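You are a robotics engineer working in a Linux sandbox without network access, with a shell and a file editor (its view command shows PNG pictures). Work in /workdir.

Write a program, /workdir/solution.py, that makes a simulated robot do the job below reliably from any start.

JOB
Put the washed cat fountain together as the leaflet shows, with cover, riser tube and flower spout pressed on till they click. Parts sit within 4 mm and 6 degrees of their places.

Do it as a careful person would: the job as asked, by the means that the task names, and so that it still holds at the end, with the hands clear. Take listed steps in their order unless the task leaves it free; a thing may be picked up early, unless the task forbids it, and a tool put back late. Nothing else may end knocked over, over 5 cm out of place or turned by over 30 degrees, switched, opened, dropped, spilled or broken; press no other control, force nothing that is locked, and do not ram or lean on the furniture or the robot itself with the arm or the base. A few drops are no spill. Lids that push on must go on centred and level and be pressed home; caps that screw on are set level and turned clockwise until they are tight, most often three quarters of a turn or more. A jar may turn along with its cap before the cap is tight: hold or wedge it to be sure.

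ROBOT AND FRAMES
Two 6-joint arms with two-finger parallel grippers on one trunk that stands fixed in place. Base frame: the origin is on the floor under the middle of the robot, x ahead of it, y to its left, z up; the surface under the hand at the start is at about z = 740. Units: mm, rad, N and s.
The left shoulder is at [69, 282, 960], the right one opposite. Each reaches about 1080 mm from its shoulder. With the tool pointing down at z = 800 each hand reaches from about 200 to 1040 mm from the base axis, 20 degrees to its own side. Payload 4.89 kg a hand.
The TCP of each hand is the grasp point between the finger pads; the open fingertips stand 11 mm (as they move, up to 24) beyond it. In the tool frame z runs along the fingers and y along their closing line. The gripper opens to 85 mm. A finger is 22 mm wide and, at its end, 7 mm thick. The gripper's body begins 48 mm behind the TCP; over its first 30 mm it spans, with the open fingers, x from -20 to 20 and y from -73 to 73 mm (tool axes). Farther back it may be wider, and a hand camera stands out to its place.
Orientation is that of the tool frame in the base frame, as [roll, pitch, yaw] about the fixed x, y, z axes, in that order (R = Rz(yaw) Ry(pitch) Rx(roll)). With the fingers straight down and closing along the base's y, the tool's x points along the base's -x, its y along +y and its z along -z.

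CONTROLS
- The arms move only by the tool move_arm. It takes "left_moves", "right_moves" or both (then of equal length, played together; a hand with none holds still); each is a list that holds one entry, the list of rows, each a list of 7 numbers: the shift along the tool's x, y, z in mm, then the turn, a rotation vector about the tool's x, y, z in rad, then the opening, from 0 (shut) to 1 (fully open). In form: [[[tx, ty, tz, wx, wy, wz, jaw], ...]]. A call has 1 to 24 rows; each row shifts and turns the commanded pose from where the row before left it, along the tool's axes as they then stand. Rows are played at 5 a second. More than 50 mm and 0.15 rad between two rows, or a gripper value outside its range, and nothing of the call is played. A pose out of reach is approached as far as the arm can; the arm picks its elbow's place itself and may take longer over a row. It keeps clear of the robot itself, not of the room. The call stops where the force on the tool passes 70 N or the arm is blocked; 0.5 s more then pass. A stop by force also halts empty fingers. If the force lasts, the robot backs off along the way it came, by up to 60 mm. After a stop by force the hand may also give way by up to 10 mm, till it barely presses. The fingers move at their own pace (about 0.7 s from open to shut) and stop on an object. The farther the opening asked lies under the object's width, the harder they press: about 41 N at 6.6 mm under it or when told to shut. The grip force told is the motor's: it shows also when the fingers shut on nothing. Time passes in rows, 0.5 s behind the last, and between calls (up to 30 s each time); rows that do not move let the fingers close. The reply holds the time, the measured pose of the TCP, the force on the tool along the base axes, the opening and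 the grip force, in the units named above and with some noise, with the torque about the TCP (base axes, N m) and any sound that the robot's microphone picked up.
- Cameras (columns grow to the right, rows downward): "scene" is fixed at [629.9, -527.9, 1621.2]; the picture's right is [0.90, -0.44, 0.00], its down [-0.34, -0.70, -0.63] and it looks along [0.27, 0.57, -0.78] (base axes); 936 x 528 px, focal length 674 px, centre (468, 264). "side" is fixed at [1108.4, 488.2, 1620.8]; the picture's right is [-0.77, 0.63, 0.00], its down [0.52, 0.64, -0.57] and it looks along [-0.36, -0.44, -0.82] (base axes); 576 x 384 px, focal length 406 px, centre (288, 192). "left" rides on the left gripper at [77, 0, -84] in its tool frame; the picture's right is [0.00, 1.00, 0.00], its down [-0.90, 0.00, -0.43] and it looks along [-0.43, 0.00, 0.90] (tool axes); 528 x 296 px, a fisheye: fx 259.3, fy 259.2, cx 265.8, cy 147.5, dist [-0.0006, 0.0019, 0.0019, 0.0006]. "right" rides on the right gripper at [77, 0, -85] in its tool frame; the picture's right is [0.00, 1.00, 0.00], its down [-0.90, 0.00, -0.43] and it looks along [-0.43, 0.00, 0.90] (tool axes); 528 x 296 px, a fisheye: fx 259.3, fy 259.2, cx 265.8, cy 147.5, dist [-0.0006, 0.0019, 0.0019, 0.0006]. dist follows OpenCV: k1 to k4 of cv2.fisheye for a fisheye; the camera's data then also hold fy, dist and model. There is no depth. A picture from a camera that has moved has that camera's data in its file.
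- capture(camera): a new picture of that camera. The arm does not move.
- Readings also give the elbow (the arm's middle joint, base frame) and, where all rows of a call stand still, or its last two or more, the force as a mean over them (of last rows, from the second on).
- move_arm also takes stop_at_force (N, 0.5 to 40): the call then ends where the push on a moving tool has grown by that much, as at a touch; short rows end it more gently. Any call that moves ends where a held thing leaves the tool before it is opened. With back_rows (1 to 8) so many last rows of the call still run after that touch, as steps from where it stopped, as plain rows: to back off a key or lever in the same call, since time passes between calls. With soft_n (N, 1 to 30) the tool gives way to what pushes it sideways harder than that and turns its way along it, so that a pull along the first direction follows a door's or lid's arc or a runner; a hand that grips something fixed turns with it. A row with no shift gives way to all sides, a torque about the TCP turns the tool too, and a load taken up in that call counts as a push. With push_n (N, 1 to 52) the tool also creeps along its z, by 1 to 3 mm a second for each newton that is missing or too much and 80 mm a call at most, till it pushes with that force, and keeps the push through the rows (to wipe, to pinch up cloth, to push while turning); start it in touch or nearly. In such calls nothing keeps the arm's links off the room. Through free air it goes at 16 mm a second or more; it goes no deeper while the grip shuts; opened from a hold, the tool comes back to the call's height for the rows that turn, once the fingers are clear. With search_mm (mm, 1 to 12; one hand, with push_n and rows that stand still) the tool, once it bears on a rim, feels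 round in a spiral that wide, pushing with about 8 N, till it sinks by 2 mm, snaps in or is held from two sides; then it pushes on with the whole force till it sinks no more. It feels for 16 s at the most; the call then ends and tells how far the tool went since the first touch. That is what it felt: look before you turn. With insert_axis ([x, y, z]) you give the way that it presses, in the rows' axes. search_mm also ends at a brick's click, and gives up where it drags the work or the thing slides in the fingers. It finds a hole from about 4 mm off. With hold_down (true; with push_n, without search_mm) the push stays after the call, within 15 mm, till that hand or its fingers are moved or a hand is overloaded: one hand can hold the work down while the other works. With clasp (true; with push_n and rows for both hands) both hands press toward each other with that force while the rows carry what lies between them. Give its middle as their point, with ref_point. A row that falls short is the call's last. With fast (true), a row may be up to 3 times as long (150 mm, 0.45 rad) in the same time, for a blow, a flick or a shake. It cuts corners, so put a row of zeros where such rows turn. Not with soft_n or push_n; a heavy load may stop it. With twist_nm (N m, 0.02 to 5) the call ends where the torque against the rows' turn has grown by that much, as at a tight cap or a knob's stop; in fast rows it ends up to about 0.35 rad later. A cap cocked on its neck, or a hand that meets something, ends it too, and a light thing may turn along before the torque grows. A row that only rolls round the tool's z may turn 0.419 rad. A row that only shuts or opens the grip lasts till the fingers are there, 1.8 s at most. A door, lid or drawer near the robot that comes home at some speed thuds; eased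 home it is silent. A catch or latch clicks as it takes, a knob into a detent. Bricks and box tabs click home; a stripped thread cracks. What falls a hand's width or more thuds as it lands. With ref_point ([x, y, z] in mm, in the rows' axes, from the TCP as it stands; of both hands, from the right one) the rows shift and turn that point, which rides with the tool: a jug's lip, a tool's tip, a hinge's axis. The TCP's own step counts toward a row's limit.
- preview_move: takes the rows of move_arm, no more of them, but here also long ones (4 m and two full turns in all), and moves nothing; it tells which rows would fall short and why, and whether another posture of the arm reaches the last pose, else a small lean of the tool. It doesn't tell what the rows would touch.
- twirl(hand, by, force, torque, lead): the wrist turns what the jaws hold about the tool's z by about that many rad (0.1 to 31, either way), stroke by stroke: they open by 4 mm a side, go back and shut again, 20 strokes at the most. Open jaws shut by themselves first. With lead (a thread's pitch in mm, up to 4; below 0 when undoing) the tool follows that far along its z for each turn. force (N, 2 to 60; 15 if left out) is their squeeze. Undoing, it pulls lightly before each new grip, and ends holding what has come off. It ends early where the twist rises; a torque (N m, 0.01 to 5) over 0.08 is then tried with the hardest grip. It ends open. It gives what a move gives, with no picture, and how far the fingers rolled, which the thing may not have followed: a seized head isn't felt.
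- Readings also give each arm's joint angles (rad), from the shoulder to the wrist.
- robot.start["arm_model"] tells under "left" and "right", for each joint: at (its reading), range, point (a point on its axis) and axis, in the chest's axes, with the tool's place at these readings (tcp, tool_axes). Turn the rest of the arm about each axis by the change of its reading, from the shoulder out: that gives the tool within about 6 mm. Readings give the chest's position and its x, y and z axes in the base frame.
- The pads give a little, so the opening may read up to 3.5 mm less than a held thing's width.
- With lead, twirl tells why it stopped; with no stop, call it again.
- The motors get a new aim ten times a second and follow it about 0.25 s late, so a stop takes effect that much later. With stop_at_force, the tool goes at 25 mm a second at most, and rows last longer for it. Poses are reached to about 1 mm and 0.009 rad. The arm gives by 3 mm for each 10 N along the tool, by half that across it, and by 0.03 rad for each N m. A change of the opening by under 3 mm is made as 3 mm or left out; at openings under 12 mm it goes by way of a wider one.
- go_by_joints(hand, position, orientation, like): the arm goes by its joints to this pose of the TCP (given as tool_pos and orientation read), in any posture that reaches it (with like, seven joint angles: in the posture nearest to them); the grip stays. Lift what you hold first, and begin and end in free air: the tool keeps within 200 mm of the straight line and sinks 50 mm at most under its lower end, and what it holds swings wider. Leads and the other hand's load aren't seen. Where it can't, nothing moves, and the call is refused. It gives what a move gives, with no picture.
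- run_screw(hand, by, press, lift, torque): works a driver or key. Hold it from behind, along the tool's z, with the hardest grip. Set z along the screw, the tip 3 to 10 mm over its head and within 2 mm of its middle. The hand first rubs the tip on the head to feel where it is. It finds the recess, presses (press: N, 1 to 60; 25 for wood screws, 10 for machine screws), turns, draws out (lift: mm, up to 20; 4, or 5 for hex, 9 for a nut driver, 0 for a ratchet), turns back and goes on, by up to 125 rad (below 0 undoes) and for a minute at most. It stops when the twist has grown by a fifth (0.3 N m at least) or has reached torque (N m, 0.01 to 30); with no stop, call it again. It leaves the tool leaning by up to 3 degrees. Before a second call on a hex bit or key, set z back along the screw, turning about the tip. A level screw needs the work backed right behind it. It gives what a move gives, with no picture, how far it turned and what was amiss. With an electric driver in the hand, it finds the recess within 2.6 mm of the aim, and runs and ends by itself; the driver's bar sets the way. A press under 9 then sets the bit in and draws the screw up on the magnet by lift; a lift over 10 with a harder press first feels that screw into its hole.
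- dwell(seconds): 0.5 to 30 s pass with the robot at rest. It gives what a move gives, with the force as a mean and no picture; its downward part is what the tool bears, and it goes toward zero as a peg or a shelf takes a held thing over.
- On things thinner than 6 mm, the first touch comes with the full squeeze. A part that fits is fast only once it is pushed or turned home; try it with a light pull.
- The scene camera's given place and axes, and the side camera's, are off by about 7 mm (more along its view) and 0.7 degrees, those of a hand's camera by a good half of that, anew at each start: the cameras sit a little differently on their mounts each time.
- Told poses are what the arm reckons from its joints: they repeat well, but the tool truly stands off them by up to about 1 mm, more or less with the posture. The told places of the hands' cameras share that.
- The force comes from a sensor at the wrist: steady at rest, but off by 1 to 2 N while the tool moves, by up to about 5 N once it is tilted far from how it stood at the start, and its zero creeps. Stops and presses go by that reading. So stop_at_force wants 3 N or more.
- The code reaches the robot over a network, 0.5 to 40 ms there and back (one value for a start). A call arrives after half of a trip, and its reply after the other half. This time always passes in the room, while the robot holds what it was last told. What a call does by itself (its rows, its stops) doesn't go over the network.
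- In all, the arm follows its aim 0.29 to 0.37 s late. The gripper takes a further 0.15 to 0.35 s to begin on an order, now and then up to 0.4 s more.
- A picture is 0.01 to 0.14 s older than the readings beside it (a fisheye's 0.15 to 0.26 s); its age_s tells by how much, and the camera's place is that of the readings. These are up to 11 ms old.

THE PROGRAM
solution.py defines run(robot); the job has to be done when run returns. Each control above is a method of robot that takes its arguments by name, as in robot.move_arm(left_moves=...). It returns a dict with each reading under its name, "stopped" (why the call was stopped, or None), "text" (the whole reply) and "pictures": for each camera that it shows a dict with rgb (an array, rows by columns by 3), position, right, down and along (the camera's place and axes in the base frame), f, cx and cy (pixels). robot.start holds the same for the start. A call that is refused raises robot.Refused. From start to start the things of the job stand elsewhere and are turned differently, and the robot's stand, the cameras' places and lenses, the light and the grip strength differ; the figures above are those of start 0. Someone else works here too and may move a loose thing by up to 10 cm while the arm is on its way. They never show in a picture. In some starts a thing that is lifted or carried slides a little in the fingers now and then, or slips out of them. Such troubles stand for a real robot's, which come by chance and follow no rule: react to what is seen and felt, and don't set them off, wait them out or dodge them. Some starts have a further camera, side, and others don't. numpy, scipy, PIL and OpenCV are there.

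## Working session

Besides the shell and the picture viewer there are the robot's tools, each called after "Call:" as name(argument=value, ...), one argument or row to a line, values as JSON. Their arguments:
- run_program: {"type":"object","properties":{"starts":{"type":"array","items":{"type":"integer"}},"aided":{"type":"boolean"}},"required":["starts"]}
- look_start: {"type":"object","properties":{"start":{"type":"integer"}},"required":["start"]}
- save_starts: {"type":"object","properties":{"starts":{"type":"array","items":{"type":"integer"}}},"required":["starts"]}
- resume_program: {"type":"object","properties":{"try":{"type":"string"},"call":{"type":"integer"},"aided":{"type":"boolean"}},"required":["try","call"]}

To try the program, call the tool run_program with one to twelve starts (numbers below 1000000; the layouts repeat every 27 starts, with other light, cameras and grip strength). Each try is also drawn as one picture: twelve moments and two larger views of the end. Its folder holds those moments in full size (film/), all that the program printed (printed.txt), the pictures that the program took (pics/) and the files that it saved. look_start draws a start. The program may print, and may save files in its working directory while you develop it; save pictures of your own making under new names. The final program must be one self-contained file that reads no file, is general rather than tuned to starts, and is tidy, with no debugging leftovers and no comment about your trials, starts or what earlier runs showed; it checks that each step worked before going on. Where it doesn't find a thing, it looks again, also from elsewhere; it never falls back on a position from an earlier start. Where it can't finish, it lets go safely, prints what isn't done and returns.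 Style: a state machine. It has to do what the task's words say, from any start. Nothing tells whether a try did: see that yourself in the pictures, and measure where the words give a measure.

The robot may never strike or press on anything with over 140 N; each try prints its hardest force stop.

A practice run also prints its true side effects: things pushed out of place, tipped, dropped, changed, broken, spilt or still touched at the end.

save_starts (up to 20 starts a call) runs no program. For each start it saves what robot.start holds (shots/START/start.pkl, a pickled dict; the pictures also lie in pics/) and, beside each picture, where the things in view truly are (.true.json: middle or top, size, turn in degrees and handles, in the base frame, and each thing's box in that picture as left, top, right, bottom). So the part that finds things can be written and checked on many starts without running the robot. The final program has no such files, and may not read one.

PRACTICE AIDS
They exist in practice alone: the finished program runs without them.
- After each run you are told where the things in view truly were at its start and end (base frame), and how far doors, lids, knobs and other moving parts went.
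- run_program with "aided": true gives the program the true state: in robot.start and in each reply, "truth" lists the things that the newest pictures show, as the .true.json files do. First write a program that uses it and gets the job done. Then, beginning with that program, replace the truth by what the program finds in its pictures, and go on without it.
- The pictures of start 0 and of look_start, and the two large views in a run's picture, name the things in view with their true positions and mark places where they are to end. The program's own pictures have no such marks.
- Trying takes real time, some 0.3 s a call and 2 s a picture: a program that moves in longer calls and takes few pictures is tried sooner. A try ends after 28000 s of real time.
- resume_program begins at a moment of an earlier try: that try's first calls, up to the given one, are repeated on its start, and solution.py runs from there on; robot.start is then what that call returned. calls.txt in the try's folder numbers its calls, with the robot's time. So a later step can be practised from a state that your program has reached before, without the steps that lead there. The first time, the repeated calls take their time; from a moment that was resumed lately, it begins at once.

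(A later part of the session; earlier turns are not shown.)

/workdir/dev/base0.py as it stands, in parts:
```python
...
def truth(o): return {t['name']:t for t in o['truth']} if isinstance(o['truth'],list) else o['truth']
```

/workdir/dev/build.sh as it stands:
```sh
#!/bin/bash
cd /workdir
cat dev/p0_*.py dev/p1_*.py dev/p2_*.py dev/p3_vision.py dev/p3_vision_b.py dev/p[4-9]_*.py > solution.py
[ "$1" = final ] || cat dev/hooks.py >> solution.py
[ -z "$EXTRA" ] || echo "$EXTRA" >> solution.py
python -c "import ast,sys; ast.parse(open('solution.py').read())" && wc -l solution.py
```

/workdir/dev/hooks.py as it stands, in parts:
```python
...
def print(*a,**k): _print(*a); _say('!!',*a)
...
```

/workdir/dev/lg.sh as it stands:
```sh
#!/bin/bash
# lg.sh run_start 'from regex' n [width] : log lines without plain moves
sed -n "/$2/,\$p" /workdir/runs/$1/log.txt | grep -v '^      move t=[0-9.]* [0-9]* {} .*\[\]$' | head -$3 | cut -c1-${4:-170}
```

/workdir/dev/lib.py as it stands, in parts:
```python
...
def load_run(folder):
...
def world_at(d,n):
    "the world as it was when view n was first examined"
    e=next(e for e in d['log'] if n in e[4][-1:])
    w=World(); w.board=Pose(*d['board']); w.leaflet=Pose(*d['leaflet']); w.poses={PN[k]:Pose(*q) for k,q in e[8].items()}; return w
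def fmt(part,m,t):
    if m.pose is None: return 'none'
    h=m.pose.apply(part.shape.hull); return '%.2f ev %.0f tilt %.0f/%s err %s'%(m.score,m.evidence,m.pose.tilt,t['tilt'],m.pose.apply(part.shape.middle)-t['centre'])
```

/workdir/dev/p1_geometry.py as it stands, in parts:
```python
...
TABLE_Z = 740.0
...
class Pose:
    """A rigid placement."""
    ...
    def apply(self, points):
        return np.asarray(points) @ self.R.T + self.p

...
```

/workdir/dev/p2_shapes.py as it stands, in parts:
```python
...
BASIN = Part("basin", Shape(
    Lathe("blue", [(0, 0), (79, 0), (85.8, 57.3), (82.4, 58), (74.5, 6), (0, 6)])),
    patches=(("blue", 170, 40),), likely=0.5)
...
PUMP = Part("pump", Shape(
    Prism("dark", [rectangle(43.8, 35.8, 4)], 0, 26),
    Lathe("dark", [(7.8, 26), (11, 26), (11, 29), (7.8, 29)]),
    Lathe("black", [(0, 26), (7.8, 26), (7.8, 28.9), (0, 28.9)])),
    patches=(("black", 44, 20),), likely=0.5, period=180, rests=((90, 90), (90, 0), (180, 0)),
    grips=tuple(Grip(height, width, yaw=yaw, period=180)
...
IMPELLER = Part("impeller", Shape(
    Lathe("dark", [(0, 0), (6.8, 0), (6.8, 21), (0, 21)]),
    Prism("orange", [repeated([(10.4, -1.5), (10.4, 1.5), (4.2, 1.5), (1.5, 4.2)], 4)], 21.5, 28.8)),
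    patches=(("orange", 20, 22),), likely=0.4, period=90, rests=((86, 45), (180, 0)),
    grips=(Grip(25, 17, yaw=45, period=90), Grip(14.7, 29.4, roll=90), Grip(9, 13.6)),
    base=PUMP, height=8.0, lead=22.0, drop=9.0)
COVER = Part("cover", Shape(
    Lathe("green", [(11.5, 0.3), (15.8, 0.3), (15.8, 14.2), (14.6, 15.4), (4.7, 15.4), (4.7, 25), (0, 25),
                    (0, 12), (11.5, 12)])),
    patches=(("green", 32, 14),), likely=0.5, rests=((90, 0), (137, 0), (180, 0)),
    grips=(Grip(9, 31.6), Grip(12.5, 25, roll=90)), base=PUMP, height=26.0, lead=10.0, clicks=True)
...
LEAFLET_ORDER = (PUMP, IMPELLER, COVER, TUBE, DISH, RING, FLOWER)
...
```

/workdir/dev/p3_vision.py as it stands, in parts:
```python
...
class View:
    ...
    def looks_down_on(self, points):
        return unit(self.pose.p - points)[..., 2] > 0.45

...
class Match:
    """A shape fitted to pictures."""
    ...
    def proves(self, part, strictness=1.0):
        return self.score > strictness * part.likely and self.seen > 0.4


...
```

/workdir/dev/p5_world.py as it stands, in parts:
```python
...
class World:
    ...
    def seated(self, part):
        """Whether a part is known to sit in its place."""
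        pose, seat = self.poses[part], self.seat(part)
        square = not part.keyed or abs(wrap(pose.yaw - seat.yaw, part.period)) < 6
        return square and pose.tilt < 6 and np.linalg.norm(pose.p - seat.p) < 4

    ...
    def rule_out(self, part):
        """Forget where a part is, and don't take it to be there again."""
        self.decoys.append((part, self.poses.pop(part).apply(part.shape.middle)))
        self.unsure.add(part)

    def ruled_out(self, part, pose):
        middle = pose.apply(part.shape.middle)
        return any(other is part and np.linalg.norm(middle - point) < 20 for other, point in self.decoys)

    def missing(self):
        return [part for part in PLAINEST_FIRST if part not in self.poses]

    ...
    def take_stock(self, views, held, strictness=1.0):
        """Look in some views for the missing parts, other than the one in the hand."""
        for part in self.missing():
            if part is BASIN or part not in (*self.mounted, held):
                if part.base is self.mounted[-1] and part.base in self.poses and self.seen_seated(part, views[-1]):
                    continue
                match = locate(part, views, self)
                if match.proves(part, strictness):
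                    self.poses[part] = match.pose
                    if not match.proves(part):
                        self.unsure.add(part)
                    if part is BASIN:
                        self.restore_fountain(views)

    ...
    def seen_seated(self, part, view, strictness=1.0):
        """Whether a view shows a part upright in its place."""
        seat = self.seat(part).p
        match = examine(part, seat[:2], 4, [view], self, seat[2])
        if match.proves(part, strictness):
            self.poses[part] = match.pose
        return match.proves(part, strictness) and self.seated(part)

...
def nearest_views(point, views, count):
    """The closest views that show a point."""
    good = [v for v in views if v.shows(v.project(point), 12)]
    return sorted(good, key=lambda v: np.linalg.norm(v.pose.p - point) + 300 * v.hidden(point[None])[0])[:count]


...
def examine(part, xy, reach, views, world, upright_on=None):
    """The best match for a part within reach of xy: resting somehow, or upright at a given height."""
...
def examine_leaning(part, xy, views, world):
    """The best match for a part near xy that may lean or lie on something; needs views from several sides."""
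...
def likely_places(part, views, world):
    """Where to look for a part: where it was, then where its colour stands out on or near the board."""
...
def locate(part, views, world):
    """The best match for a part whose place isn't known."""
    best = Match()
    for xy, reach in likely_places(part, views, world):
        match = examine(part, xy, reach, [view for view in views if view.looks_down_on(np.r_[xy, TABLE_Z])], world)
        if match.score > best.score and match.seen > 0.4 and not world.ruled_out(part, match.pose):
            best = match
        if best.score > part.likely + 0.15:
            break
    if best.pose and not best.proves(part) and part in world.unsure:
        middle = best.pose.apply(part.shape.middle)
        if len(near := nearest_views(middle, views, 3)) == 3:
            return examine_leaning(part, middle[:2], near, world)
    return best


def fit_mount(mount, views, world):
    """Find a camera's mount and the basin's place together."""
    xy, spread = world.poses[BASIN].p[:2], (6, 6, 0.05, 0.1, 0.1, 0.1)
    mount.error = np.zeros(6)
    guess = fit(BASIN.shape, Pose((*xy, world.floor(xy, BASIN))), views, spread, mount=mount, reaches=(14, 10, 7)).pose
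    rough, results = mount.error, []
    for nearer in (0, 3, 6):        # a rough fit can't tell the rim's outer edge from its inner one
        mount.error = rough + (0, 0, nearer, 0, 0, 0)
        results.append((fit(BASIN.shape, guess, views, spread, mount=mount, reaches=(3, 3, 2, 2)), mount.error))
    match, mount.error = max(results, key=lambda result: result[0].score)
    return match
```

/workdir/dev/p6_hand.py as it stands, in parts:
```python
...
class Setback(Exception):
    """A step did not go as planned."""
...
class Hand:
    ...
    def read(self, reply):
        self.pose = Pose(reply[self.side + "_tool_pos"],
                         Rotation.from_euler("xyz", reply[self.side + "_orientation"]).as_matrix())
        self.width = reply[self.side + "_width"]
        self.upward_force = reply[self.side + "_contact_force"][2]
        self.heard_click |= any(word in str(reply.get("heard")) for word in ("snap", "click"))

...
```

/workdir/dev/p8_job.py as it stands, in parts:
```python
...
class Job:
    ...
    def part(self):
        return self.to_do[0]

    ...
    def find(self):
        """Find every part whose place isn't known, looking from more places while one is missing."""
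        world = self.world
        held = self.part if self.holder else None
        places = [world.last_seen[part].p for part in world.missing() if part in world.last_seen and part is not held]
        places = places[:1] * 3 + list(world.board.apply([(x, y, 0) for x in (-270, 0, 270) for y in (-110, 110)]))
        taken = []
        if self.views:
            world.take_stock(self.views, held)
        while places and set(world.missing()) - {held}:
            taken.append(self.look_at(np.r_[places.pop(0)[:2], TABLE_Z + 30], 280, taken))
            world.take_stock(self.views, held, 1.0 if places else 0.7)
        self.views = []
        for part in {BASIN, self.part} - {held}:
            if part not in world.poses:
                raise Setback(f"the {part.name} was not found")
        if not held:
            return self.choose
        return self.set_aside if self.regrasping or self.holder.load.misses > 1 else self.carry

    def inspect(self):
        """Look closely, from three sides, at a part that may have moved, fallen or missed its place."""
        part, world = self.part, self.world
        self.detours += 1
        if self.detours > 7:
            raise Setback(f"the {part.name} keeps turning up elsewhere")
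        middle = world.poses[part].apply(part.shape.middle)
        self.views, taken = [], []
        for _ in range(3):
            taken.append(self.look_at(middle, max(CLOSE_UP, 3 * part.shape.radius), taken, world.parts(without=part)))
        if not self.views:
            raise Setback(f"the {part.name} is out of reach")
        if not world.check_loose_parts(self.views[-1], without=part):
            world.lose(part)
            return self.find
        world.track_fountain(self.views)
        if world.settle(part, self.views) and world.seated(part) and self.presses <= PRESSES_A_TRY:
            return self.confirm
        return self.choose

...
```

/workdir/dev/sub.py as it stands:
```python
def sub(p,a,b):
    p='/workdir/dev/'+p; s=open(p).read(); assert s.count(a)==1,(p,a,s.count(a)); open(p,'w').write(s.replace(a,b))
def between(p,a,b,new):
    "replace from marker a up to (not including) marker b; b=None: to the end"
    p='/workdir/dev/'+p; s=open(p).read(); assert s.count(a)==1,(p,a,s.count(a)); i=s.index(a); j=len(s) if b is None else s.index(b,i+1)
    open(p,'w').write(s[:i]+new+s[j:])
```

Call:
run_program(
  starts=[8,18,10,11,12,22,6,20],
  aided=true,
)

```text
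start 8: the program ran to its end; ended at 569 s after 258 calls; force stops 0; side effects: none; picture: runs/036_start8/film.png
truly, at the start (base frame, mm): fountain basin middle [746.0, 4.0, 779.0], turned 85.0 degrees; fountain pump middle [687.0, 159.0, 764.0], turned 47.0 degrees; pump impeller middle [764.0, 271.0, 765.0], turned -24.0 degrees; drinking dish middle [834.0, -250.0, 767.0], turned -75.0 degrees; carbon filter ring middle [891.0, 53.0, 758.0], turned -14.0 degrees; impeller cover middle [816.0, 170.0, 762.0], turned -89.0 degrees; riser tube middle [745.0, 143.0, 758.0], turned 122.0 degrees; flower spout middle [835.0, 338.0, 763.0], turned 78.0 degrees
truly, at the end (base frame, mm): fountain basin middle [747.0, 4.0, 779.0], turned 85.0 degrees; fountain pump middle [747.0, 5.0, 770.0], turned 86.0 degrees; pump impeller middle [747.0, 4.0, 779.0], turned -33.0 degrees; drinking dish middle [747.0, 4.0, 817.0], turned -52.0 degrees; carbon filter ring middle [747.0, 4.0, 811.0], turned -11.0 degrees; impeller cover middle [747.0, 5.0, 795.0], turned -89.0 degrees; riser tube middle [747.0, 4.0, 827.0], turned -90.0 degrees; flower spout middle [747.0, 4.0, 861.0], turned 78.0 degrees; tea towel middle [372.0, 777.0, 882.0], its own corners [[203.0, 887.0, 880.0], [205.0, 883.0, 882.0], [212.0, 884.0, 883.0], [216.0, 884.0, 886.0]], 27% lying open
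TEST: opened on the impeller in carry
carry: the impeller left the fingers
TEST: opened on the riser tube in carry
carry: the riser tube left the fingers
TEST: opened on the flower spout in carry
carry: the flower spout left the fingers
The fountain is put together.

start 18: the program ran to its end; ended at 607 s after 320 calls; force stops 0; side effects: none; picture: runs/036_start18/film.png
truly, at the start (base frame, mm): fountain basin middle [769.0, 9.0, 779.0], turned -155.0 degrees; fountain pump middle [681.0, 205.0, 764.0], turned -60.0 degrees; pump impeller middle [689.0, 264.0, 765.0], turned -122.0 degrees; drinking dish middle [891.0, -241.0, 767.0], turned -153.0 degrees; carbon filter ring middle [946.0, 168.0, 758.0], turned 42.0 degrees; impeller cover middle [951.0, 36.0, 762.0], turned -76.0 degrees; riser tube middle [770.0, 222.0, 758.0], turned 47.0 degrees; flower spout middle [868.0, 351.0, 763.0], turned -24.0 degrees; drying board middle [864.0, 17.0, 749.0], turned -86.0 degrees
truly, at the end (base frame, mm): fountain basin middle [769.0, 9.0, 779.0], turned -155.0 degrees; fountain pump middle [770.0, 9.0, 770.0], turned 26.0 degrees; pump impeller middle [770.0, 9.0, 779.0], turned 33.0 degrees; drinking dish middle [769.0, 9.0, 817.0], turned -153.0 degrees; carbon filter ring middle [769.0, 9.0, 811.0], turned 45.0 degrees; impeller cover middle [770.0, 9.0, 795.0], turned -62.0 degrees; riser tube middle [770.0, 9.0, 827.0], turned -17.0 degrees; flower spout middle [770.0, 9.0, 861.0], turned -24.0 degrees; tea towel middle [357.0, 763.0, 882.0], its own corners [[183.0, 864.0, 880.0], [184.0, 860.0, 882.0], [191.0, 862.0, 883.0], [196.0, 862.0, 886.0]], 27% lying open
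TEST: opened on the impeller in carry
carry: the impeller left the fingers
TEST: opened on the cover in carry
carry: the cover left the fingers
carry: the riser tube left the fingers
TEST: opened on the riser tube in carry
carry: the riser tube left the fingers
The fountain is put together.

start 10: the program ran to its end; ended at 666 s after 305 calls; force stops 0; side effects: none; picture: runs/036_start10/film.png
truly, at the start (base frame, mm): fountain basin middle [721.0, 18.0, 779.0], turned -102.0 degrees; fountain pump middle [708.0, 147.0, 764.0], turned 170.0 degrees; pump impeller middle [724.0, 196.0, 765.0], turned 22.0 degrees; drinking dish middle [801.0, -302.0, 767.0], turned 165.0 degrees; carbon filter ring middle [905.0, -149.0, 758.0], turned 175.0 degrees; impeller cover middle [993.0, 31.0, 762.0], turned -90.0 degrees; riser tube middle [847.0, 211.0, 758.0], turned -147.0 degrees; flower spout middle [956.0, 255.0, 763.0], turned 37.0 degrees; drying board middle [842.0, -61.0, 749.0], turned -96.0 degrees
truly, at the end (base frame, mm): fountain basin middle [722.0, 18.0, 779.0], turned -102.0 degrees; fountain pump middle [722.0, 17.0, 770.0], turned -102.0 degrees; pump impeller middle [722.0, 17.0, 779.0], turned -90.0 degrees; drinking dish middle [722.0, 18.0, 817.0], turned 162.0 degrees; carbon filter ring middle [722.0, 18.0, 811.0], turned 170.0 degrees; impeller cover middle [722.0, 17.0, 795.0], turned -110.0 degrees; riser tube middle [722.0, 17.0, 827.0], turned 59.0 degrees; flower spout middle [722.0, 17.0, 861.0], turned -95.0 degrees; tea towel middle [470.0, 760.0, 882.0], its own corners [[315.0, 890.0, 880.0], [316.0, 885.0, 882.0], [323.0, 886.0, 883.0], [328.0, 885.0, 886.0]], 27% lying open; ironing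 board middle [370.0, 768.0, 439.0], turned -6.0 degrees
TEST: opened on the cover in carry
carry: the cover left the fingers
TEST: opened on the riser tube in carry
carry: the riser tube left the fingers
TEST: opened on the flower spout in carry
carry: the flower spout left the fingers
The fountain is put together.

start 11: the program ran to its end; ended at 560 s after 268 calls; force stops 0; side effects: none; picture: runs/036_start11/film.png
truly, at the start (base frame, mm): fountain basin middle [784.0, 18.0, 779.0], turned -86.0 degrees; fountain pump middle [704.0, 200.0, 764.0], turned 169.0 degrees; pump impeller middle [642.0, 288.0, 755.0], turned -167.0 degrees; drinking dish middle [755.0, -208.0, 767.0], turned 52.0 degrees; carbon filter ring middle [916.0, 145.0, 758.0], turned 131.0 degrees; impeller cover middle [911.0, -61.0, 762.0], turned -69.0 degrees; riser tube middle [800.0, 196.0, 758.0], turned -11.0 degrees; flower spout middle [936.0, 269.0, 763.0], turned -27.0 degrees
truly, at the end (base frame, mm): fountain basin middle [784.0, 18.0, 779.0], turned -86.0 degrees; fountain pump middle [784.0, 18.0, 770.0], turned 94.0 degrees; pump impeller middle [784.0, 18.0, 779.0], turned -168.0 degrees; drinking dish middle [784.0, 17.0, 817.0], turned 52.0 degrees; carbon filter ring middle [784.0, 17.0, 811.0], turned 133.0 degrees; impeller cover middle [784.0, 18.0, 795.0], turned -67.0 degrees; riser tube middle [784.0, 18.0, 827.0], turned 162.0 degrees; flower spout middle [784.0, 18.0, 861.0], turned 24.0 degrees; tea towel middle [349.0, 773.0, 882.0], its own corners [[175.0, 875.0, 880.0], [177.0, 871.0, 882.0], [184.0, 873.0, 883.0], [188.0, 873.0, 886.0]], 27% lying open
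TEST: opened on the impeller in carry
carry: the impeller left the fingers
TEST: opened on the cover in carry
carry: the cover left the fingers
TEST: opened on the flower spout in carry
carry: the flower spout left the fingers
The fountain is put together.

start 12: the program ran to its end; ended at 637 s after 264 calls; force stops 0; side effects: none; picture: runs/036_start12/film.png
truly, at the start (base frame, mm): fountain basin middle [816.0, -43.0, 779.0], turned -126.0 degrees; fountain pump middle [790.0, 164.0, 764.0], turned 167.0 degrees; pump impeller middle [689.0, 242.0, 755.0], turned 146.0 degrees; drinking dish middle [805.0, -320.0, 767.0], turned 175.0 degrees; carbon filter ring middle [935.0, 111.0, 758.0], turned -93.0 degrees; impeller cover middle [1002.0, 125.0, 762.0], turned -9.0 degrees; riser tube middle [702.0, 131.0, 758.0], turned -142.0 degrees; flower spout middle [926.0, 303.0, 753.0], turned -58.0 degrees; drying board middle [850.0, -55.0, 749.0], turned -93.0 degrees
truly, at the end (base frame, mm): fountain basin middle [817.0, -40.0, 779.0], turned -125.0 degrees; pump impeller middle [817.0, -40.0, 779.0], turned 155.0 degrees; drinking dish middle [817.0, -40.0, 817.0], turned 179.0 degrees; carbon filter ring middle [817.0, -41.0, 811.0], turned -92.0 degrees; impeller cover middle [818.0, -40.0, 795.0], turned 22.0 degrees; riser tube middle [818.0, -40.0, 827.0], turned 61.0 degrees; flower spout middle [818.0, -40.0, 861.0], turned -59.0 degrees; tea towel middle [445.0, 751.0, 882.0], its own corners [[285.0, 874.0, 880.0], [286.0, 870.0, 882.0], [293.0, 871.0, 883.0], [298.0, 870.0, 886.0]], 27% lying open; ironing board middle [345.0, 755.0, 439.0], turned -3.0 degrees
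TEST: opened on the impeller in carry
carry: the impeller left the fingers
TEST: opened on the cover in carry
carry: the cover left the fingers
TEST: opened on the flower spout in carry
carry: the flower spout left the fingers
The fountain is put together.

start 22: the program ran to its end; ended at 708 s after 322 calls; force stops 0; side effects: none; picture: runs/036_start22/film.png
truly, at the start (base frame, mm): fountain basin middle [875.0, -3.0, 779.0], turned 93.0 degrees; fountain pump middle [926.0, -214.0, 764.0], turned -65.0 degrees; pump impeller middle [891.0, -345.0, 765.0], turned 141.0 degrees; drinking dish middle [833.0, 263.0, 767.0], turned 136.0 degrees; carbon filter ring middle [707.0, -202.0, 758.0], turned -59.0 degrees; impeller cover middle [838.0, -170.0, 762.0], turned 93.0 degrees; riser tube middle [895.0, -160.0, 758.0], turned -33.0 degrees; flower spout middle [657.0, -286.0, 763.0], turned 101.0 degrees; cat fountain leaflet middle [533.0, -19.0, 873.0], turned 93.0 degrees; drying board middle [811.0, -6.0, 749.0], turned 93.0 degrees
truly, at the end (base frame, mm): fountain basin middle [876.0, -3.0, 779.0], turned 93.0 degrees; fountain pump middle [876.0, -3.0, 770.0], turned -88.0 degrees; pump impeller middle [876.0, -3.0, 779.0], turned 50.0 degrees; drinking dish middle [876.0, -2.0, 817.0], turned 145.0 degrees; carbon filter ring middle [876.0, -3.0, 811.0], turned 25.0 degrees; impeller cover middle [876.0, -3.0, 795.0], turned 157.0 degrees; riser tube middle [876.0, -3.0, 827.0], turned 71.0 degrees; flower spout middle [876.0, -3.0, 861.0], turned 67.0 degrees
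TEST: opened on the impeller in carry
carry: the impeller left the fingers
TEST: opened on the cover in carry
carry: the cover left the fingers
TEST: opened on the riser tube in carry
The fountain is put together.

start 6: the program ran to its end; ended at 346 s after 158 calls; force stops 0; side effects: none; picture: runs/036_start6/film.png
truly, at the start (base frame, mm): fountain basin middle [746.0, 29.0, 779.0], turned -15.0 degrees; fountain pump middle [732.0, 217.0, 764.0], turned 132.0 degrees; pump impeller middle [649.0, 247.0, 748.0], turned 131.0 degrees; drinking dish middle [897.0, -229.0, 767.0], turned 18.0 degrees; carbon filter ring middle [913.0, 177.0, 758.0], turned 97.0 degrees; impeller cover middle [971.0, -12.0, 762.0], turned 14.0 degrees; riser tube middle [831.0, 295.0, 758.0], turned -60.0 degrees; flower spout middle [895.0, 339.0, 763.0], turned 126.0 degrees
truly, at the end (base frame, mm): fountain basin middle [745.0, 29.0, 779.0], turned -15.0 degrees; fountain pump middle [745.0, 30.0, 770.0], turned 165.0 degrees; pump impeller middle [745.0, 30.0, 779.0], turned -160.0 degrees; drinking dish middle [897.0, -229.0, 767.0], turned 18.0 degrees; carbon filter ring middle [913.0, 177.0, 758.0], turned 97.0 degrees; impeller cover middle [745.0, 29.0, 796.0], turned 15.0 degrees; riser tube middle [830.0, 295.0, 758.0], turned -137.0 degrees; flower spout middle [895.0, 339.0, 763.0], turned 126.0 degrees
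TEST: opened on the impeller in carry
carry: the impeller left the fingers
TEST: opened on the cover in carry
carry: the cover left the fingers
inspect: the cover is out of reach
find: 'bool' object has no attribute 'any'
find: 'bool' object has no attribute 'any'
find: 'bool' object has no attribute 'any'
find: 'bool' object has no attribute 'any'
find: 'bool' object has no attribute 'any'
find: 'bool' object has no attribute 'any'
Not fitted: cover, riser tube, dish, filter ring, flower spout

start 20: the program ran to its end; ended at 771 s after 319 calls; force stops 0; side effects: none; picture: runs/036_start20/film.png
truly, at the start (base frame, mm): fountain basin middle [730.0, 143.0, 779.0], turned -51.0 degrees; fountain pump middle [650.0, 312.0, 764.0], turned 115.0 degrees; pump impeller middle [726.0, 458.0, 765.0], turned 75.0 degrees; drinking dish middle [865.0, -107.0, 767.0], turned 101.0 degrees; carbon filter ring middle [917.0, 329.0, 758.0], turned 169.0 degrees; impeller cover middle [842.0, 354.0, 762.0], turned -63.0 degrees; riser tube middle [730.0, 290.0, 758.0], turned -156.0 degrees; flower spout middle [900.0, 441.0, 763.0], turned 173.0 degrees; drying board middle [822.0, 161.0, 749.0], turned -83.0 degrees
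truly, at the end (base frame, mm): fountain basin middle [730.0, 143.0, 779.0], turned -51.0 degrees; fountain pump middle [730.0, 143.0, 770.0], turned 129.0 degrees; pump impeller middle [730.0, 144.0, 779.0], turned 69.0 degrees; drinking dish middle [731.0, 143.0, 817.0], turned 106.0 degrees; carbon filter ring middle [731.0, 143.0, 811.0], turned 168.0 degrees; impeller cover middle [730.0, 143.0, 795.0], turned 36.0 degrees; riser tube middle [730.0, 143.0, 827.0], turned -173.0 degrees; flower spout middle [730.0, 143.0, 861.0], turned 174.0 degrees
TEST: opened on the cover in carry
carry: the cover left the fingers
TEST: opened on the riser tube in carry
carry: the riser tube left the fingers
find: the riser tube was not found
TEST: opened on the flower spout in carry
carry: the flower spout left the fingers
The fountain is put together.
```

```bash
cd /workdir; dev/lg.sh 036_start6 'opened on the cover' 46 175; echo; dev/lg.sh 036_start22 'opened on the riser' 6 150
```

```text
!! TEST: opened on the cover in carry
!! carry: the cover left the fingers
RECOVER [cover] t=251 real 518 right [738.4  25.7 850.2  29.9  22.9]
    LOSE cover
FIND [cover] t=256 real 525 right [739.   25.6 919.6  29.9  22.9]
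    examine [37] cover 0.96 seen 0.29 at [759.6  44.6 771.4] tilt 90.0 yaw -119 ERR [ 11.2   7.  -24.6] tilt 0
    examine [37] cover 0.00 seen 0.25 at [702.   99.8 765. ] tilt 180.0 yaw -180 ERR [-43.   70.8 -43.6] tilt 0
    examine [37] cover 0.00 seen 0.33 at [687.7  81.2 739.7] tilt 0.0 yaw 0 ERR [-57.3  52.2 -43.7] tilt 0
    examine [37] cover 0.13 seen 0.51 at [ 819.2 -324.4  765.4] tilt 90.0 yaw -180 ERR [  61.6 -353.5  -30.6] tilt 0
    examine [37] cover 0.04 seen 0.93 at [ 707.1 -160.4  765. ] tilt 180.0 yaw 180 ERR [ -37.9 -189.4  -43.7] tilt 0
    examine [37] cover 0.00 seen 0.34 at [775.2 -70.8 771.4] tilt 90.0 yaw 105 ERR [ 28.4 -89.  -24.6] tilt 0
    examine [37, 38] cover 0.58 seen 0.34 at [759.5  44.2 771.4] tilt 90.0 yaw -120 ERR [ 10.9   6.9 -24.6] tilt 0
    examine [37, 38] cover 0.00 seen 0.22 at [701.   98.9 765. ] tilt 180.0 yaw -180 ERR [-44.   69.9 -43.6] tilt 0
    examine [37, 38] cover 0.08 seen 0.46 at [ 902.5 -335.   761.4] tilt 137.0 yaw -90 ERR [ 157.5 -359.1  -40. ] tilt 0
    examine [37, 38] cover 0.11 seen 0.53 at [ 819.7 -324.3  765.4] tilt 90.0 yaw -180 ERR [  62.2 -353.5  -30.6] tilt 0
    examine [37, 38] cover 0.00 seen 0.33 at [685.3  78.7 739.7] tilt 0.0 yaw 0 ERR [-59.7  49.7 -43.6] tilt 0
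    examine [37, 38] cover 0.00 seen 0.24 at [702.7  99.5 749.3] tilt 0.0 yaw 0 ERR [-42.3  70.5 -34. ] tilt 0
    examine [37, 38, 39] cover 0.58 seen 0.34 at [759.5  44.2 771.4] tilt 90.0 yaw -120 ERR [ 10.9   6.9 -24.6] tilt 0
    examine [37, 38, 39] cover 0.08 seen 0.23 at [ 902.5 -335.   761.4] tilt 137.0 yaw -90 ERR [ 157.5 -359.1  -40. ] tilt 0
    examine [37, 38, 39] cover 0.00 seen 0.33 at [684.7  77.3 739.7] tilt 0.0 yaw 0 ERR [-60.3  48.3 -43.6] tilt 0
    examine [37, 38, 39] cover 0.01 seen 0.46 at [679.7 109.2 771.4] tilt 90.0 yaw 122 ERR [-61.2  72.8 -24.6] tilt 0
    examine [37, 38, 39] cover 0.06 seen 0.42 at [674.6  48.1 755.8] tilt 90.0 yaw 156 ERR [-80.6  21.4 -40.2] tilt 0
    examine [37, 38, 39] cover 0.10 seen 1.00 at [1056.8 -167.1  771.1] tilt 137.0 yaw -0 ERR [ 306.8 -196.1  -30.4] tilt 0
    examine [38, 39, 40] cover 0.58 seen 0.34 at [759.5  44.2 771.4] tilt 90.0 yaw -120 ERR [ 10.9   6.9 -24.6] tilt 0
    examine [39, 40] cover 0.43 seen 1.00 at [1213.   453.6  761.6] tilt 137.0 yaw -75 ERR [466.8 429.3 -39.9] tilt 0
    examine [37, 38, 39] cover 0.08 seen 0.23 at [ 902.5 -335.   761.4] tilt 137.0 yaw -90 ERR [ 157.5 -359.1  -40. ] tilt 0
    examine [37, 38, 39] cover 0.01 seen 0.40 at [ 880.1 -329.9  739.7] tilt 0.0 yaw 0 ERR [ 135.1 -358.9  -43.6] tilt 0
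    examine [37, 38, 39] cover 0.00 seen 0.05 at [ 896.2 -363.5  739.7] tilt 0.0 yaw 0 ERR [ 151.2 -392.5  -43.6] tilt 0
    examine [39, 40] cover 0.43 seen 1.00 at [1199.2  453.8  755.8] tilt 90.0 yaw -180 ERR [441.6 424.8 -40.2] tilt 0
    examine [39, 40, 41] cover 0.58 seen 0.34 at [759.5  44.2 771.4] tilt 90.0 yaw -120 ERR [ 10.9   6.9 -24.6] tilt 0
    examine [39, 40, 41] cover 0.43 seen 0.50 at [1213.   453.6  761.6] tilt 137.0 yaw -75 ERR [466.8 429.3 -39.9] tilt 0
    examine [37, 38, 39] cover 0.08 seen 0.23 at [ 902.5 -335.   761.4] tilt 137.0 yaw -90 ERR [ 157.5 -359.1  -40. ] tilt 0
    examine [37, 38, 39] cover 0.01 seen 0.40 at [ 880.1 -329.9  739.7] tilt 0.0 yaw 0 ERR [ 135.1 -358.9  -43.6] tilt 0
    examine [37, 38, 39] cover 0.00 seen 0.05 at [ 896.2 -363.5  739.7] tilt 0.0 yaw 0 ERR [ 151.2 -392.5  -43.6] tilt 0
    examine [39, 40, 41] cover 0.43 seen 0.50 at [1199.2  453.8  755.8] tilt 90.0 yaw -180 ERR [441.6 424.8 -40.2] tilt 0
    examine [40, 41, 42] cover 0.58 seen 0.34 at [759.5  44.2 771.4] tilt 90.0 yaw -120 ERR [ 10.9   6.9 -24.6] tilt 0
    examine [39, 40, 41] cover 0.43 seen 0.50 at [1213.   453.6  761.6] tilt 137.0 yaw -75 ERR [466.8 429.3 -39.9] tilt 0
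    examine [38, 39, 42] cover 0.08 seen 0.23 at [ 902.5 -335.   761.4] tilt 137.0 yaw -90 ERR [ 157.5 -359.1  -40. ] tilt 0
    examine [38, 39, 42] cover 0.00 seen 0.49 at [ 878.4 -328.1  761.5] tilt 137.0 yaw 105 ERR [ 134.7 -361.9  -40. ] tilt 0
    examine [38, 39, 42] cover 0.00 seen 0.05 at [ 896.2 -363.5  739.7] tilt 0.0 yaw 0 ERR [ 151.2 -392.5  -43.6] tilt 0
    examine [38, 39, 42] cover 0.06 seen 0.20 at [ 912.7 -333.7  761.5] tilt 137.0 yaw -90 ERR [ 167.7 -357.8  -40. ] tilt 0
    examine [41, 42, 43] cover 0.58 seen 0.34 at [759.5  44.2 771.4] tilt 90.0 yaw -120 ERR [ 10.9   6.9 -24.6] tilt 0
    examine [40, 41, 43] cover 0.43 seen 0.50 at [1213.   453.6  761.6] tilt 137.0 yaw -75 ERR [466.8 429.3 -39.9] tilt 0
    examine [40, 41, 43] cover 0.43 seen 0.50 at [1199.2  453.8  755.8] tilt 90.0 yaw -180 ERR [441.6 424.8 -40.2] tilt 0
    examine [41, 42, 43] cover 0.06 seen 0.68 at [1112.5  352.   761.5] tilt 137.0 yaw 165 ERR [372.3 321.7 -40. ] tilt 0
    examine [40, 41, 43] cover 0.46 seen 0.50 at [1214.4  463.2  761.6] tilt 137.0 yaw -60 ERR [466.9 438.5 -39.9] tilt 0

!! TEST: opened on the riser tube in carry
    in hand True shift [-12.3  -0.7   2.2] turn [0.2 2.8 0.9] ERR [0.8 2.1 3.5] tilt 2 NOMINAL [ 0.2 -0.2 16. ] 
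    examine [62, 63] basin 0.88 seen 0.40 at [877.3  -2.6 750.2] tilt 0.5 yaw 0 ERR [0.9 0.6 0.2] tilt 0
    examine [62, 63] cover 0.49 seen 0.26 at [877.5  -2.6 781.3] tilt 0.0 yaw -0 ERR [ 1.5  0.4 -1. ] tilt 0
INSERT [riser tube] t=556 real 1149 left [877.   18.9 857.6  85.3 -75. ]
      move t=558.9 4 {'stop_at_force': 4.0} p [878.8  16.3 857.8] F [ 0.5  0.4 -2. ] w 16.0 ['stopped in row 3 (left hand): the force on the tool chan
```

```bash
cd /workdir/dev; python - <<'E'
exec(open('sub.py').read())
sub('p5_world.py','''        for part in self.missing():
            if part is BASIN or part not in (*self.mounted, held):
                if part.base is self.mounted[-1] and part.base in self.poses and self.seen_seated(part, views[-1]):
                    continue
''','''        for part in self.missing() if views else ():
            if part is BASIN or part not in (*self.mounted, held):
                is_next = part is LEAFLET_ORDER[len(self.mounted) - 1]
                if is_next and part.base in self.poses and self.seen_seated(part, views[-1]):
                    continue
''')
between('p5_world.py','''    best = Match()
    for xy, reach in likely_places''','''def fit_mount''','''    def merit(match):
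        return match.score if match.seen > 0.4 and not world.ruled_out(part, match.pose) else 0.0

    best = Match()
    for xy, reach in likely_places(part, views, world):
        from_above = [view for view in views if view.looks_down_on(np.r_[xy, TABLE_Z])]
        best = max(best, examine(part, xy, reach, from_above, world), key=merit)
        if best.score > part.likely + 0.15:
            break
    for pose in filter(None, (best.pose, world.last_seen.get(part))):
        middle = pose.apply(part.shape.middle)
        if part in world.unsure and not best.proves(part) and len(near := nearest_views(middle, views, 3)) == 3:
            best = max(best, examine_leaning(part, middle[:2], near, world), key=merit)
    return best


''')
sub('p8_job.py','''        if self.views:
            world.take_stock(self.views, held)
''','''        world.take_stock(self.views, held)
''')
sub('p8_job.py','''        if not self.views:
            raise Setback(f"the {part.name} is out of reach")
''','''        if not self.views:
            world.rule_out(part)
            return self.find
''')
E
cat > t_x.py <<'E'
exec(open('/workdir/dev/lib.py').read())
vs,d=load_run('036_start6')
def W():
    w=world_at(d,37); w.mounted=[BASIN,PUMP,IMPELLER]; w.last_seen[COVER]=Pose((748,31,830)); w.unsure.add(COVER); return w
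t=vs[39].truth[TN[COVER]]
w=W(); w.take_stock([],None); w.take_stock(vs[37:38],None); print(w.poses[COVER].p,w.seated(COVER),t['centre'])
w=W(); t0=time.time(); print(fmt(COVER,locate(COVER,vs[37:40],w),t),time.time()-t0)
E
python t_x.py; cat t_verify.py | head -30
```

```text
[745.35  29.97 781.45] True [745.0, 29.0, 796.0]
0.94 ev 83 tilt 1/0 err [ 0.04  1.06 -0.84] 22.142582178115845
import re,glob,sys,collections,numpy as np
S=collections.defaultdict(list); B=collections.defaultdict(list); bad=[]
for f in sorted(p for r in sys.argv[1:] for p in glob.glob(f'/workdir/runs/{r}*/log.txt')):
    st=None
    for l in open(f):
        m=re.match(r'([A-Z_]+) \[(.*?)\]',l)
        if m: st,part=m.groups()
        m=re.match(r'\s+examine \[.*?\] (.*?) ([\d.]+) seen ([\d.]+) at .*ERR \[(.*?)\] tilt (\d+)',l)
        if m and st in('VERIFY','CARRY'):
            n,s,seen,e,t=m.groups(); e=np.array(e.split(),float)
            if n=='basin' and float(seen)>.4: B[f.split('/')[-2]].append(np.hypot(*e[:2]))
            if st=='VERIFY' and n==part:
                if int(t)<=3 and np.linalg.norm(e)<5: S[n].append(float(s))
                else: bad.append((f.split('/')[-2],n,s,e,t))
            elif st=='CARRY' and int(t)<=3: S['base '+n].append(float(s))
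for n,s in S.items(): print(n,len(s),np.round(np.percentile(s,[0,3,10,25,50,90]),2))
for b in bad: print(b)
print([(k,round(float(np.sqrt(np.mean(np.square(v)))),1)) for k,v in B.items() if np.sqrt(np.mean(np.square(v)))>1.6])
```

```bash
cd /workdir/dev; EXTRA='_DROPS=["carry"]*4; _P=0; _KINDS=[PUMP,IMPELLER,COVER,TUBE,RING,FLOWER]' ./build.sh
```

```text
1983 solution.py
```

Call:
run_program(
  starts=[6,1,3,13,16,17,21,24],
  aided=true,
)

```text
start 6: the program ran to its end; ended at 668 s after 311 calls; force stops 0; side effects: none; picture: runs/037_start6/film.png
truly, at the start (base frame, mm): fountain basin middle [746.0, 29.0, 779.0], turned -15.0 degrees; fountain pump middle [732.0, 217.0, 764.0], turned 132.0 degrees; pump impeller middle [649.0, 247.0, 748.0], turned 131.0 degrees; drinking dish middle [897.0, -229.0, 767.0], turned 18.0 degrees; carbon filter ring middle [913.0, 177.0, 758.0], turned 97.0 degrees; impeller cover middle [971.0, -12.0, 762.0], turned 14.0 degrees; riser tube middle [831.0, 295.0, 758.0], turned -60.0 degrees; flower spout middle [895.0, 339.0, 763.0], turned 126.0 degrees
truly, at the end (base frame, mm): fountain basin middle [746.0, 29.0, 779.0], turned -15.0 degrees; fountain pump middle [746.0, 29.0, 770.0], turned 166.0 degrees; pump impeller middle [746.0, 30.0, 779.0], turned -180.0 degrees; drinking dish middle [747.0, 30.0, 817.0], turned 17.0 degrees; carbon filter ring middle [746.0, 29.0, 811.0], turned 103.0 degrees; impeller cover middle [746.0, 29.0, 795.0], turned 14.0 degrees; riser tube middle [746.0, 29.0, 827.0], turned 41.0 degrees; flower spout middle [746.0, 29.0, 861.0], turned 127.0 degrees
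TEST: opened on the impeller in carry
carry: the impeller left the fingers
TEST: opened on the riser tube in carry
carry: the riser tube left the fingers
TEST: opened on the filter ring in carry
carry: the filter ring left the fingers
TEST: opened on the flower spout in carry
carry: the flower spout left the fingers
The fountain is put together.

start 1: the program ran to its end; ended at 620 s after 304 calls; force stops 0; side effects: none; picture: runs/037_start1/film.png
truly, at the start (base frame, mm): fountain basin middle [728.0, -70.0, 779.0], turned -99.0 degrees; fountain pump middle [749.0, 158.0, 764.0], turned -80.0 degrees; pump impeller middle [790.0, 281.0, 765.0], turned -45.0 degrees; drinking dish middle [914.0, -278.0, 767.0], turned -92.0 degrees; carbon filter ring middle [979.0, -112.0, 758.0], turned -44.0 degrees; impeller cover middle [910.0, 102.0, 762.0], turned 103.0 degrees; riser tube middle [831.0, 246.0, 779.0], turned -88.0 degrees; flower spout middle [917.0, 331.0, 763.0], turned -105.0 degrees
truly, at the end (base frame, mm): fountain basin middle [728.0, -72.0, 779.0], turned -99.0 degrees; fountain pump middle [728.0, -72.0, 770.0], turned -99.0 degrees; pump impeller middle [728.0, -71.0, 779.0], turned -42.0 degrees; drinking dish middle [728.0, -71.0, 817.0], turned -92.0 degrees; carbon filter ring middle [729.0, -71.0, 811.0], turned -44.0 degrees; impeller cover middle [728.0, -72.0, 795.0], turned -86.0 degrees; riser tube middle [728.0, -72.0, 827.0], turned -132.0 degrees; flower spout middle [728.0, -72.0, 861.0], turned -104.0 degrees; tea towel middle [386.0, 765.0, 882.0], its own corners [[216.0, 874.0, 880.0], [218.0, 870.0, 882.0], [225.0, 871.0, 883.0], [229.0, 871.0, 886.0]], 27% lying open
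TEST: opened on the pump in carry
carry: the pump left the fingers
TEST: opened on the cover in carry
carry: the cover left the fingers
TEST: opened on the riser tube in carry
insert: the riser tube stays 24 mm over its place
insert: the riser tube stays 9 mm over its place
TEST: opened on the flower spout in carry
carry: the flower spout left the fingers
The fountain is put together.

start 3: the program ran to its end; ended at 779 s after 352 calls; force stops 0; side effects: none; picture: runs/037_start3/film.png
truly, at the start (base frame, mm): fountain basin middle [788.0, -5.0, 779.0], turned -166.0 degrees; fountain pump middle [681.0, 186.0, 764.0], turned -103.0 degrees; pump impeller middle [685.0, 310.0, 765.0], turned 48.0 degrees; drinking dish middle [773.0, -232.0, 767.0], turned 162.0 degrees; carbon filter ring middle [884.0, 174.0, 758.0], turned -142.0 degrees; impeller cover middle [927.0, 48.0, 762.0], turned 121.0 degrees; riser tube middle [789.0, 192.0, 758.0], turned 32.0 degrees; flower spout middle [831.0, 330.0, 763.0], turned -150.0 degrees; tea towel middle [344.0, 757.0, 882.0], its own corners [[171.0, 861.0, 880.0], [173.0, 857.0, 882.0], [180.0, 859.0, 883.0], [185.0, 859.0, 886.0]], 27% lying open
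truly, at the end (base frame, mm): fountain basin middle [789.0, -5.0, 779.0], turned -166.0 degrees; fountain pump middle [789.0, -5.0, 770.0], turned 14.0 degrees; pump impeller middle [789.0, -5.0, 779.0], turned -66.0 degrees; drinking dish middle [789.0, -5.0, 817.0], turned 162.0 degrees; carbon filter ring middle [788.0, -5.0, 811.0], turned -142.0 degrees; impeller cover middle [789.0, -5.0, 794.0], turned 125.0 degrees; riser tube middle [789.0, -5.0, 827.0], turned -5.0 degrees; flower spout middle [789.0, -5.0, 860.0], turned -173.0 degrees; tea towel middle [344.0, 757.0, 882.0], its own corners [[171.0, 861.0, 880.0], [173.0, 857.0, 882.0], [180.0, 859.0, 883.0], [185.0, 859.0, 886.0]], 27% lying open
TEST: opened on the pump in carry
carry: the pump left the fingers
TEST: opened on the impeller in carry
carry: the impeller left the fingers
pinch: the fingers missed the impeller
TEST: opened on the cover in carry
carry: the cover left the fingers
TEST: opened on the riser tube in carry
carry: the riser tube left the fingers
The fountain is put together.

start 13: the program ran to its end; ended at 726 s after 320 calls; force stops 0; side effects: none; picture: runs/037_start13/film.png
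truly, at the start (base frame, mm): fountain basin middle [814.0, -69.0, 779.0], turned -116.0 degrees; fountain pump middle [697.0, 107.0, 764.0], turned -59.0 degrees; pump impeller middle [787.0, 200.0, 765.0], turned 174.0 degrees; drinking dish middle [802.0, -301.0, 767.0], turned -99.0 degrees; carbon filter ring middle [976.0, 106.0, 758.0], turned 18.0 degrees; impeller cover middle [848.0, 136.0, 762.0], turned 41.0 degrees; riser tube middle [832.0, 182.0, 779.0], turned -92.0 degrees; flower spout middle [899.0, 218.0, 763.0], turned 45.0 degrees; drying board middle [845.0, -68.0, 749.0], turned -92.0 degrees
truly, at the end (base frame, mm): fountain basin middle [814.0, -69.0, 779.0], turned -116.0 degrees; fountain pump middle [815.0, -69.0, 770.0], turned -116.0 degrees; pump impeller middle [815.0, -69.0, 779.0], turned 172.0 degrees; drinking dish middle [815.0, -69.0, 817.0], turned -100.0 degrees; carbon filter ring middle [816.0, -69.0, 811.0], turned 18.0 degrees; impeller cover middle [815.0, -69.0, 795.0], turned 41.0 degrees; riser tube middle [815.0, -69.0, 827.0], turned -91.0 degrees; flower spout middle [815.0, -69.0, 861.0], turned 155.0 degrees; tea towel middle [418.0, 726.0, 882.0], its own corners [[255.0, 845.0, 880.0], [256.0, 840.0, 882.0], [263.0, 841.0, 883.0], [267.0, 841.0, 886.0]], 27% lying open; ironing board middle [318.0, 727.0, 439.0], turned -2.0 degrees
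TEST: opened on the impeller in carry
carry: the impeller left the fingers
TEST: opened on the cover in carry
carry: the cover left the fingers
TEST: opened on the filter ring in carry
carry: the filter ring left the fingers
TEST: opened on the flower spout in carry
carry: the flower spout left the fingers
The fountain is put together.

start 16: the program ran to its end; ended at 881 s after 404 calls; force stops 0; side effects: none; picture: runs/037_start16/film.png
truly, at the start (base frame, mm): fountain basin middle [753.0, -81.0, 779.0], turned -95.0 degrees; fountain pump middle [731.0, 50.0, 764.0], turned -88.0 degrees; pump impeller middle [792.0, 210.0, 765.0], turned -70.0 degrees; drinking dish middle [789.0, -352.0, 767.0], turned 47.0 degrees; carbon filter ring middle [949.0, -14.0, 758.0], turned -1.0 degrees; impeller cover middle [899.0, 124.0, 762.0], turned 39.0 degrees; riser tube middle [888.0, 179.0, 758.0], turned 151.0 degrees; flower spout middle [949.0, 243.0, 763.0], turned -34.0 degrees; drying board middle [817.0, -87.0, 749.0], turned -95.0 degrees
truly, at the end (base frame, mm): fountain basin middle [753.0, -81.0, 779.0], turned -95.0 degrees; fountain pump middle [754.0, -81.0, 770.0], turned -95.0 degrees; pump impeller middle [753.0, -81.0, 779.0], turned -169.0 degrees; drinking dish middle [754.0, -81.0, 817.0], turned 47.0 degrees; carbon filter ring middle [753.0, -81.0, 811.0], turned -6.0 degrees; impeller cover middle [754.0, -81.0, 795.0], turned -17.0 degrees; riser tube middle [754.0, -81.0, 827.0], turned 52.0 degrees; flower spout middle [754.0, -81.0, 861.0], turned 135.0 degrees; tea towel middle [432.0, 728.0, 882.0], its own corners [[272.0, 851.0, 880.0], [274.0, 847.0, 882.0], [280.0, 848.0, 883.0], [285.0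, 847.0, 886.0]], 27% lying open; ironing board middle [332.0, 732.0, 439.0], turned -4.0 degrees
TEST: opened on the impeller in carry
carry: the impeller left the fingers
TEST: opened on the cover in carry
carry: the cover left the fingers
TEST: opened on the filter ring in carry
carry: the filter ring left the fingers
carry: the flower spout left the fingers
TEST: opened on the flower spout in carry
carry: the flower spout left the fingers
The fountain is put together.

start 17: the program ran to its end; ended at 746 s after 329 calls; force stops 0; side effects: none; picture: runs/037_start17/film.png
truly, at the start (base frame, mm): fountain basin middle [715.0, 29.0, 779.0], turned 7.0 degrees; fountain pump middle [739.0, 253.0, 764.0], turned -107.0 degrees; pump impeller middle [680.0, 272.0, 765.0], turned 0.0 degrees; drinking dish middle [787.0, -189.0, 767.0], turned -76.0 degrees; carbon filter ring middle [861.0, 31.0, 758.0], turned 78.0 degrees; impeller cover middle [967.0, 42.0, 762.0], turned 45.0 degrees; riser tube middle [688.0, 155.0, 758.0], turned 108.0 degrees; flower spout middle [897.0, 312.0, 763.0], turned -83.0 degrees; drying board middle [857.0, 44.0, 749.0], turned -88.0 degrees
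truly, at the end (base frame, mm): fountain basin middle [715.0, 29.0, 779.0], turned 7.0 degrees; fountain pump middle [716.0, 28.0, 770.0], turned -173.0 degrees; pump impeller middle [716.0, 28.0, 779.0], turned -15.0 degrees; drinking dish middle [716.0, 29.0, 817.0], turned -76.0 degrees; carbon filter ring middle [716.0, 30.0, 811.0], turned 73.0 degrees; impeller cover middle [716.0, 28.0, 795.0], turned -61.0 degrees; riser tube middle [716.0, 28.0, 827.0], turned 135.0 degrees; flower spout middle [716.0, 28.0, 861.0], turned -119.0 degrees; tea towel middle [374.0, 806.0, 882.0], its own corners [[203.0, 912.0, 880.0], [205.0, 908.0, 882.0], [211.0, 910.0, 883.0], [216.0, 909.0, 886.0]], 27% lying open
TEST: opened on the pump in carry
carry: the pump left the fingers
TEST: opened on the impeller in carry
carry: the impeller left the fingers
TEST: opened on the filter ring in carry
carry: the filter ring left the fingers
TEST: opened on the flower spout in carry
carry: the flower spout left the fingers
The fountain is put together.

start 21: the program ran to its end; ended at 826 s after 292 calls; force stops 0; side effects: none; picture: runs/037_start21/film.png
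truly, at the start (base frame, mm): fountain basin middle [774.0, 78.0, 779.0], turned -85.0 degrees; fountain pump middle [717.0, 272.0, 764.0], turned 27.0 degrees; pump impeller middle [669.0, 320.0, 765.0], turned -176.0 degrees; drinking dish middle [806.0, -121.0, 767.0], turned -8.0 degrees; carbon filter ring middle [933.0, 308.0, 758.0], turned -42.0 degrees; impeller cover middle [924.0, 181.0, 762.0], turned -45.0 degrees; riser tube middle [703.0, 180.0, 758.0], turned 103.0 degrees; flower spout middle [903.0, 409.0, 763.0], turned 119.0 degrees
truly, at the end (base frame, mm): fountain basin middle [774.0, 78.0, 779.0], turned -85.0 degrees; fountain pump middle [774.0, 78.0, 770.0], turned 95.0 degrees; pump impeller middle [759.0, 253.0, 759.0], turned 120.0 degrees; drinking dish middle [806.0, -121.0, 767.0], turned -8.0 degrees; carbon filter ring middle [933.0, 308.0, 758.0], turned -42.0 degrees; impeller cover middle [924.0, 181.0, 762.0], turned -45.0 degrees; riser tube middle [702.0, 179.0, 758.0], turned -171.0 degrees; flower spout middle [903.0, 409.0, 763.0], turned 119.0 degrees
TEST: opened on the pump in carry
carry: the pump left the fingers
TEST: opened on the impeller in carry
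carry: the impeller left the fingers
pinch: the fingers missed the impeller
grasp: the fingers shut to 21 mm on the impeller
grasp: the fingers shut to 21 mm on the impeller
grasp: the fingers shut to 21 mm on the impeller
grasp: the fingers shut to 21 mm on the impeller
grasp: the fingers shut to 21 mm on the impeller
grasp: the fingers shut to 21 mm on the impeller
Not fitted: impeller, cover, riser tube, dish, filter ring, flower spout

start 24: the program ran to its end; ended at 768 s after 332 calls; force stops 0; side effects: none; picture: runs/037_start24/film.png
truly, at the start (base frame, mm): fountain basin middle [790.0, 61.0, 779.0], turned -84.0 degrees; fountain pump middle [804.0, -75.0, 764.0], turned 47.0 degrees; pump impeller middle [736.0, 366.0, 765.0], turned -111.0 degrees; drinking dish middle [844.0, -233.0, 767.0], turned -114.0 degrees; carbon filter ring middle [883.0, 238.0, 758.0], turned 63.0 degrees; impeller cover middle [939.0, 126.0, 762.0], turned -101.0 degrees; riser tube middle [689.0, 207.0, 758.0], turned 43.0 degrees; flower spout middle [847.0, 356.0, 763.0], turned -68.0 degrees; drying board middle [829.0, 27.0, 749.0], turned -86.0 degrees
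truly, at the end (base frame, mm): fountain basin middle [791.0, 61.0, 779.0], turned -84.0 degrees; fountain pump middle [791.0, 61.0, 770.0], turned 96.0 degrees; pump impeller middle [792.0, 62.0, 779.0], turned -110.0 degrees; drinking dish middle [792.0, 62.0, 817.0], turned -113.0 degrees; carbon filter ring middle [792.0, 61.0, 811.0], turned 70.0 degrees; impeller cover middle [791.0, 61.0, 795.0], turned -99.0 degrees; riser tube middle [791.0, 61.0, 827.0], turned 148.0 degrees; flower spout middle [791.0, 61.0, 861.0], turned 116.0 degrees; tea towel middle [351.0, 782.0, 882.0], its own corners [[179.0, 887.0, 880.0], [181.0, 883.0, 882.0], [188.0, 885.0, 883.0], [192.0, 885.0, 886.0]], 27% lying open
TEST: opened on the pump in carry
carry: the pump left the fingers
TEST: opened on the impeller in carry
carry: the impeller left the fingers
TEST: opened on the cover in carry
carry: the cover left the fingers
TEST: opened on the flower spout in carry
carry: the flower spout left the fingers
The fountain is put together.
```

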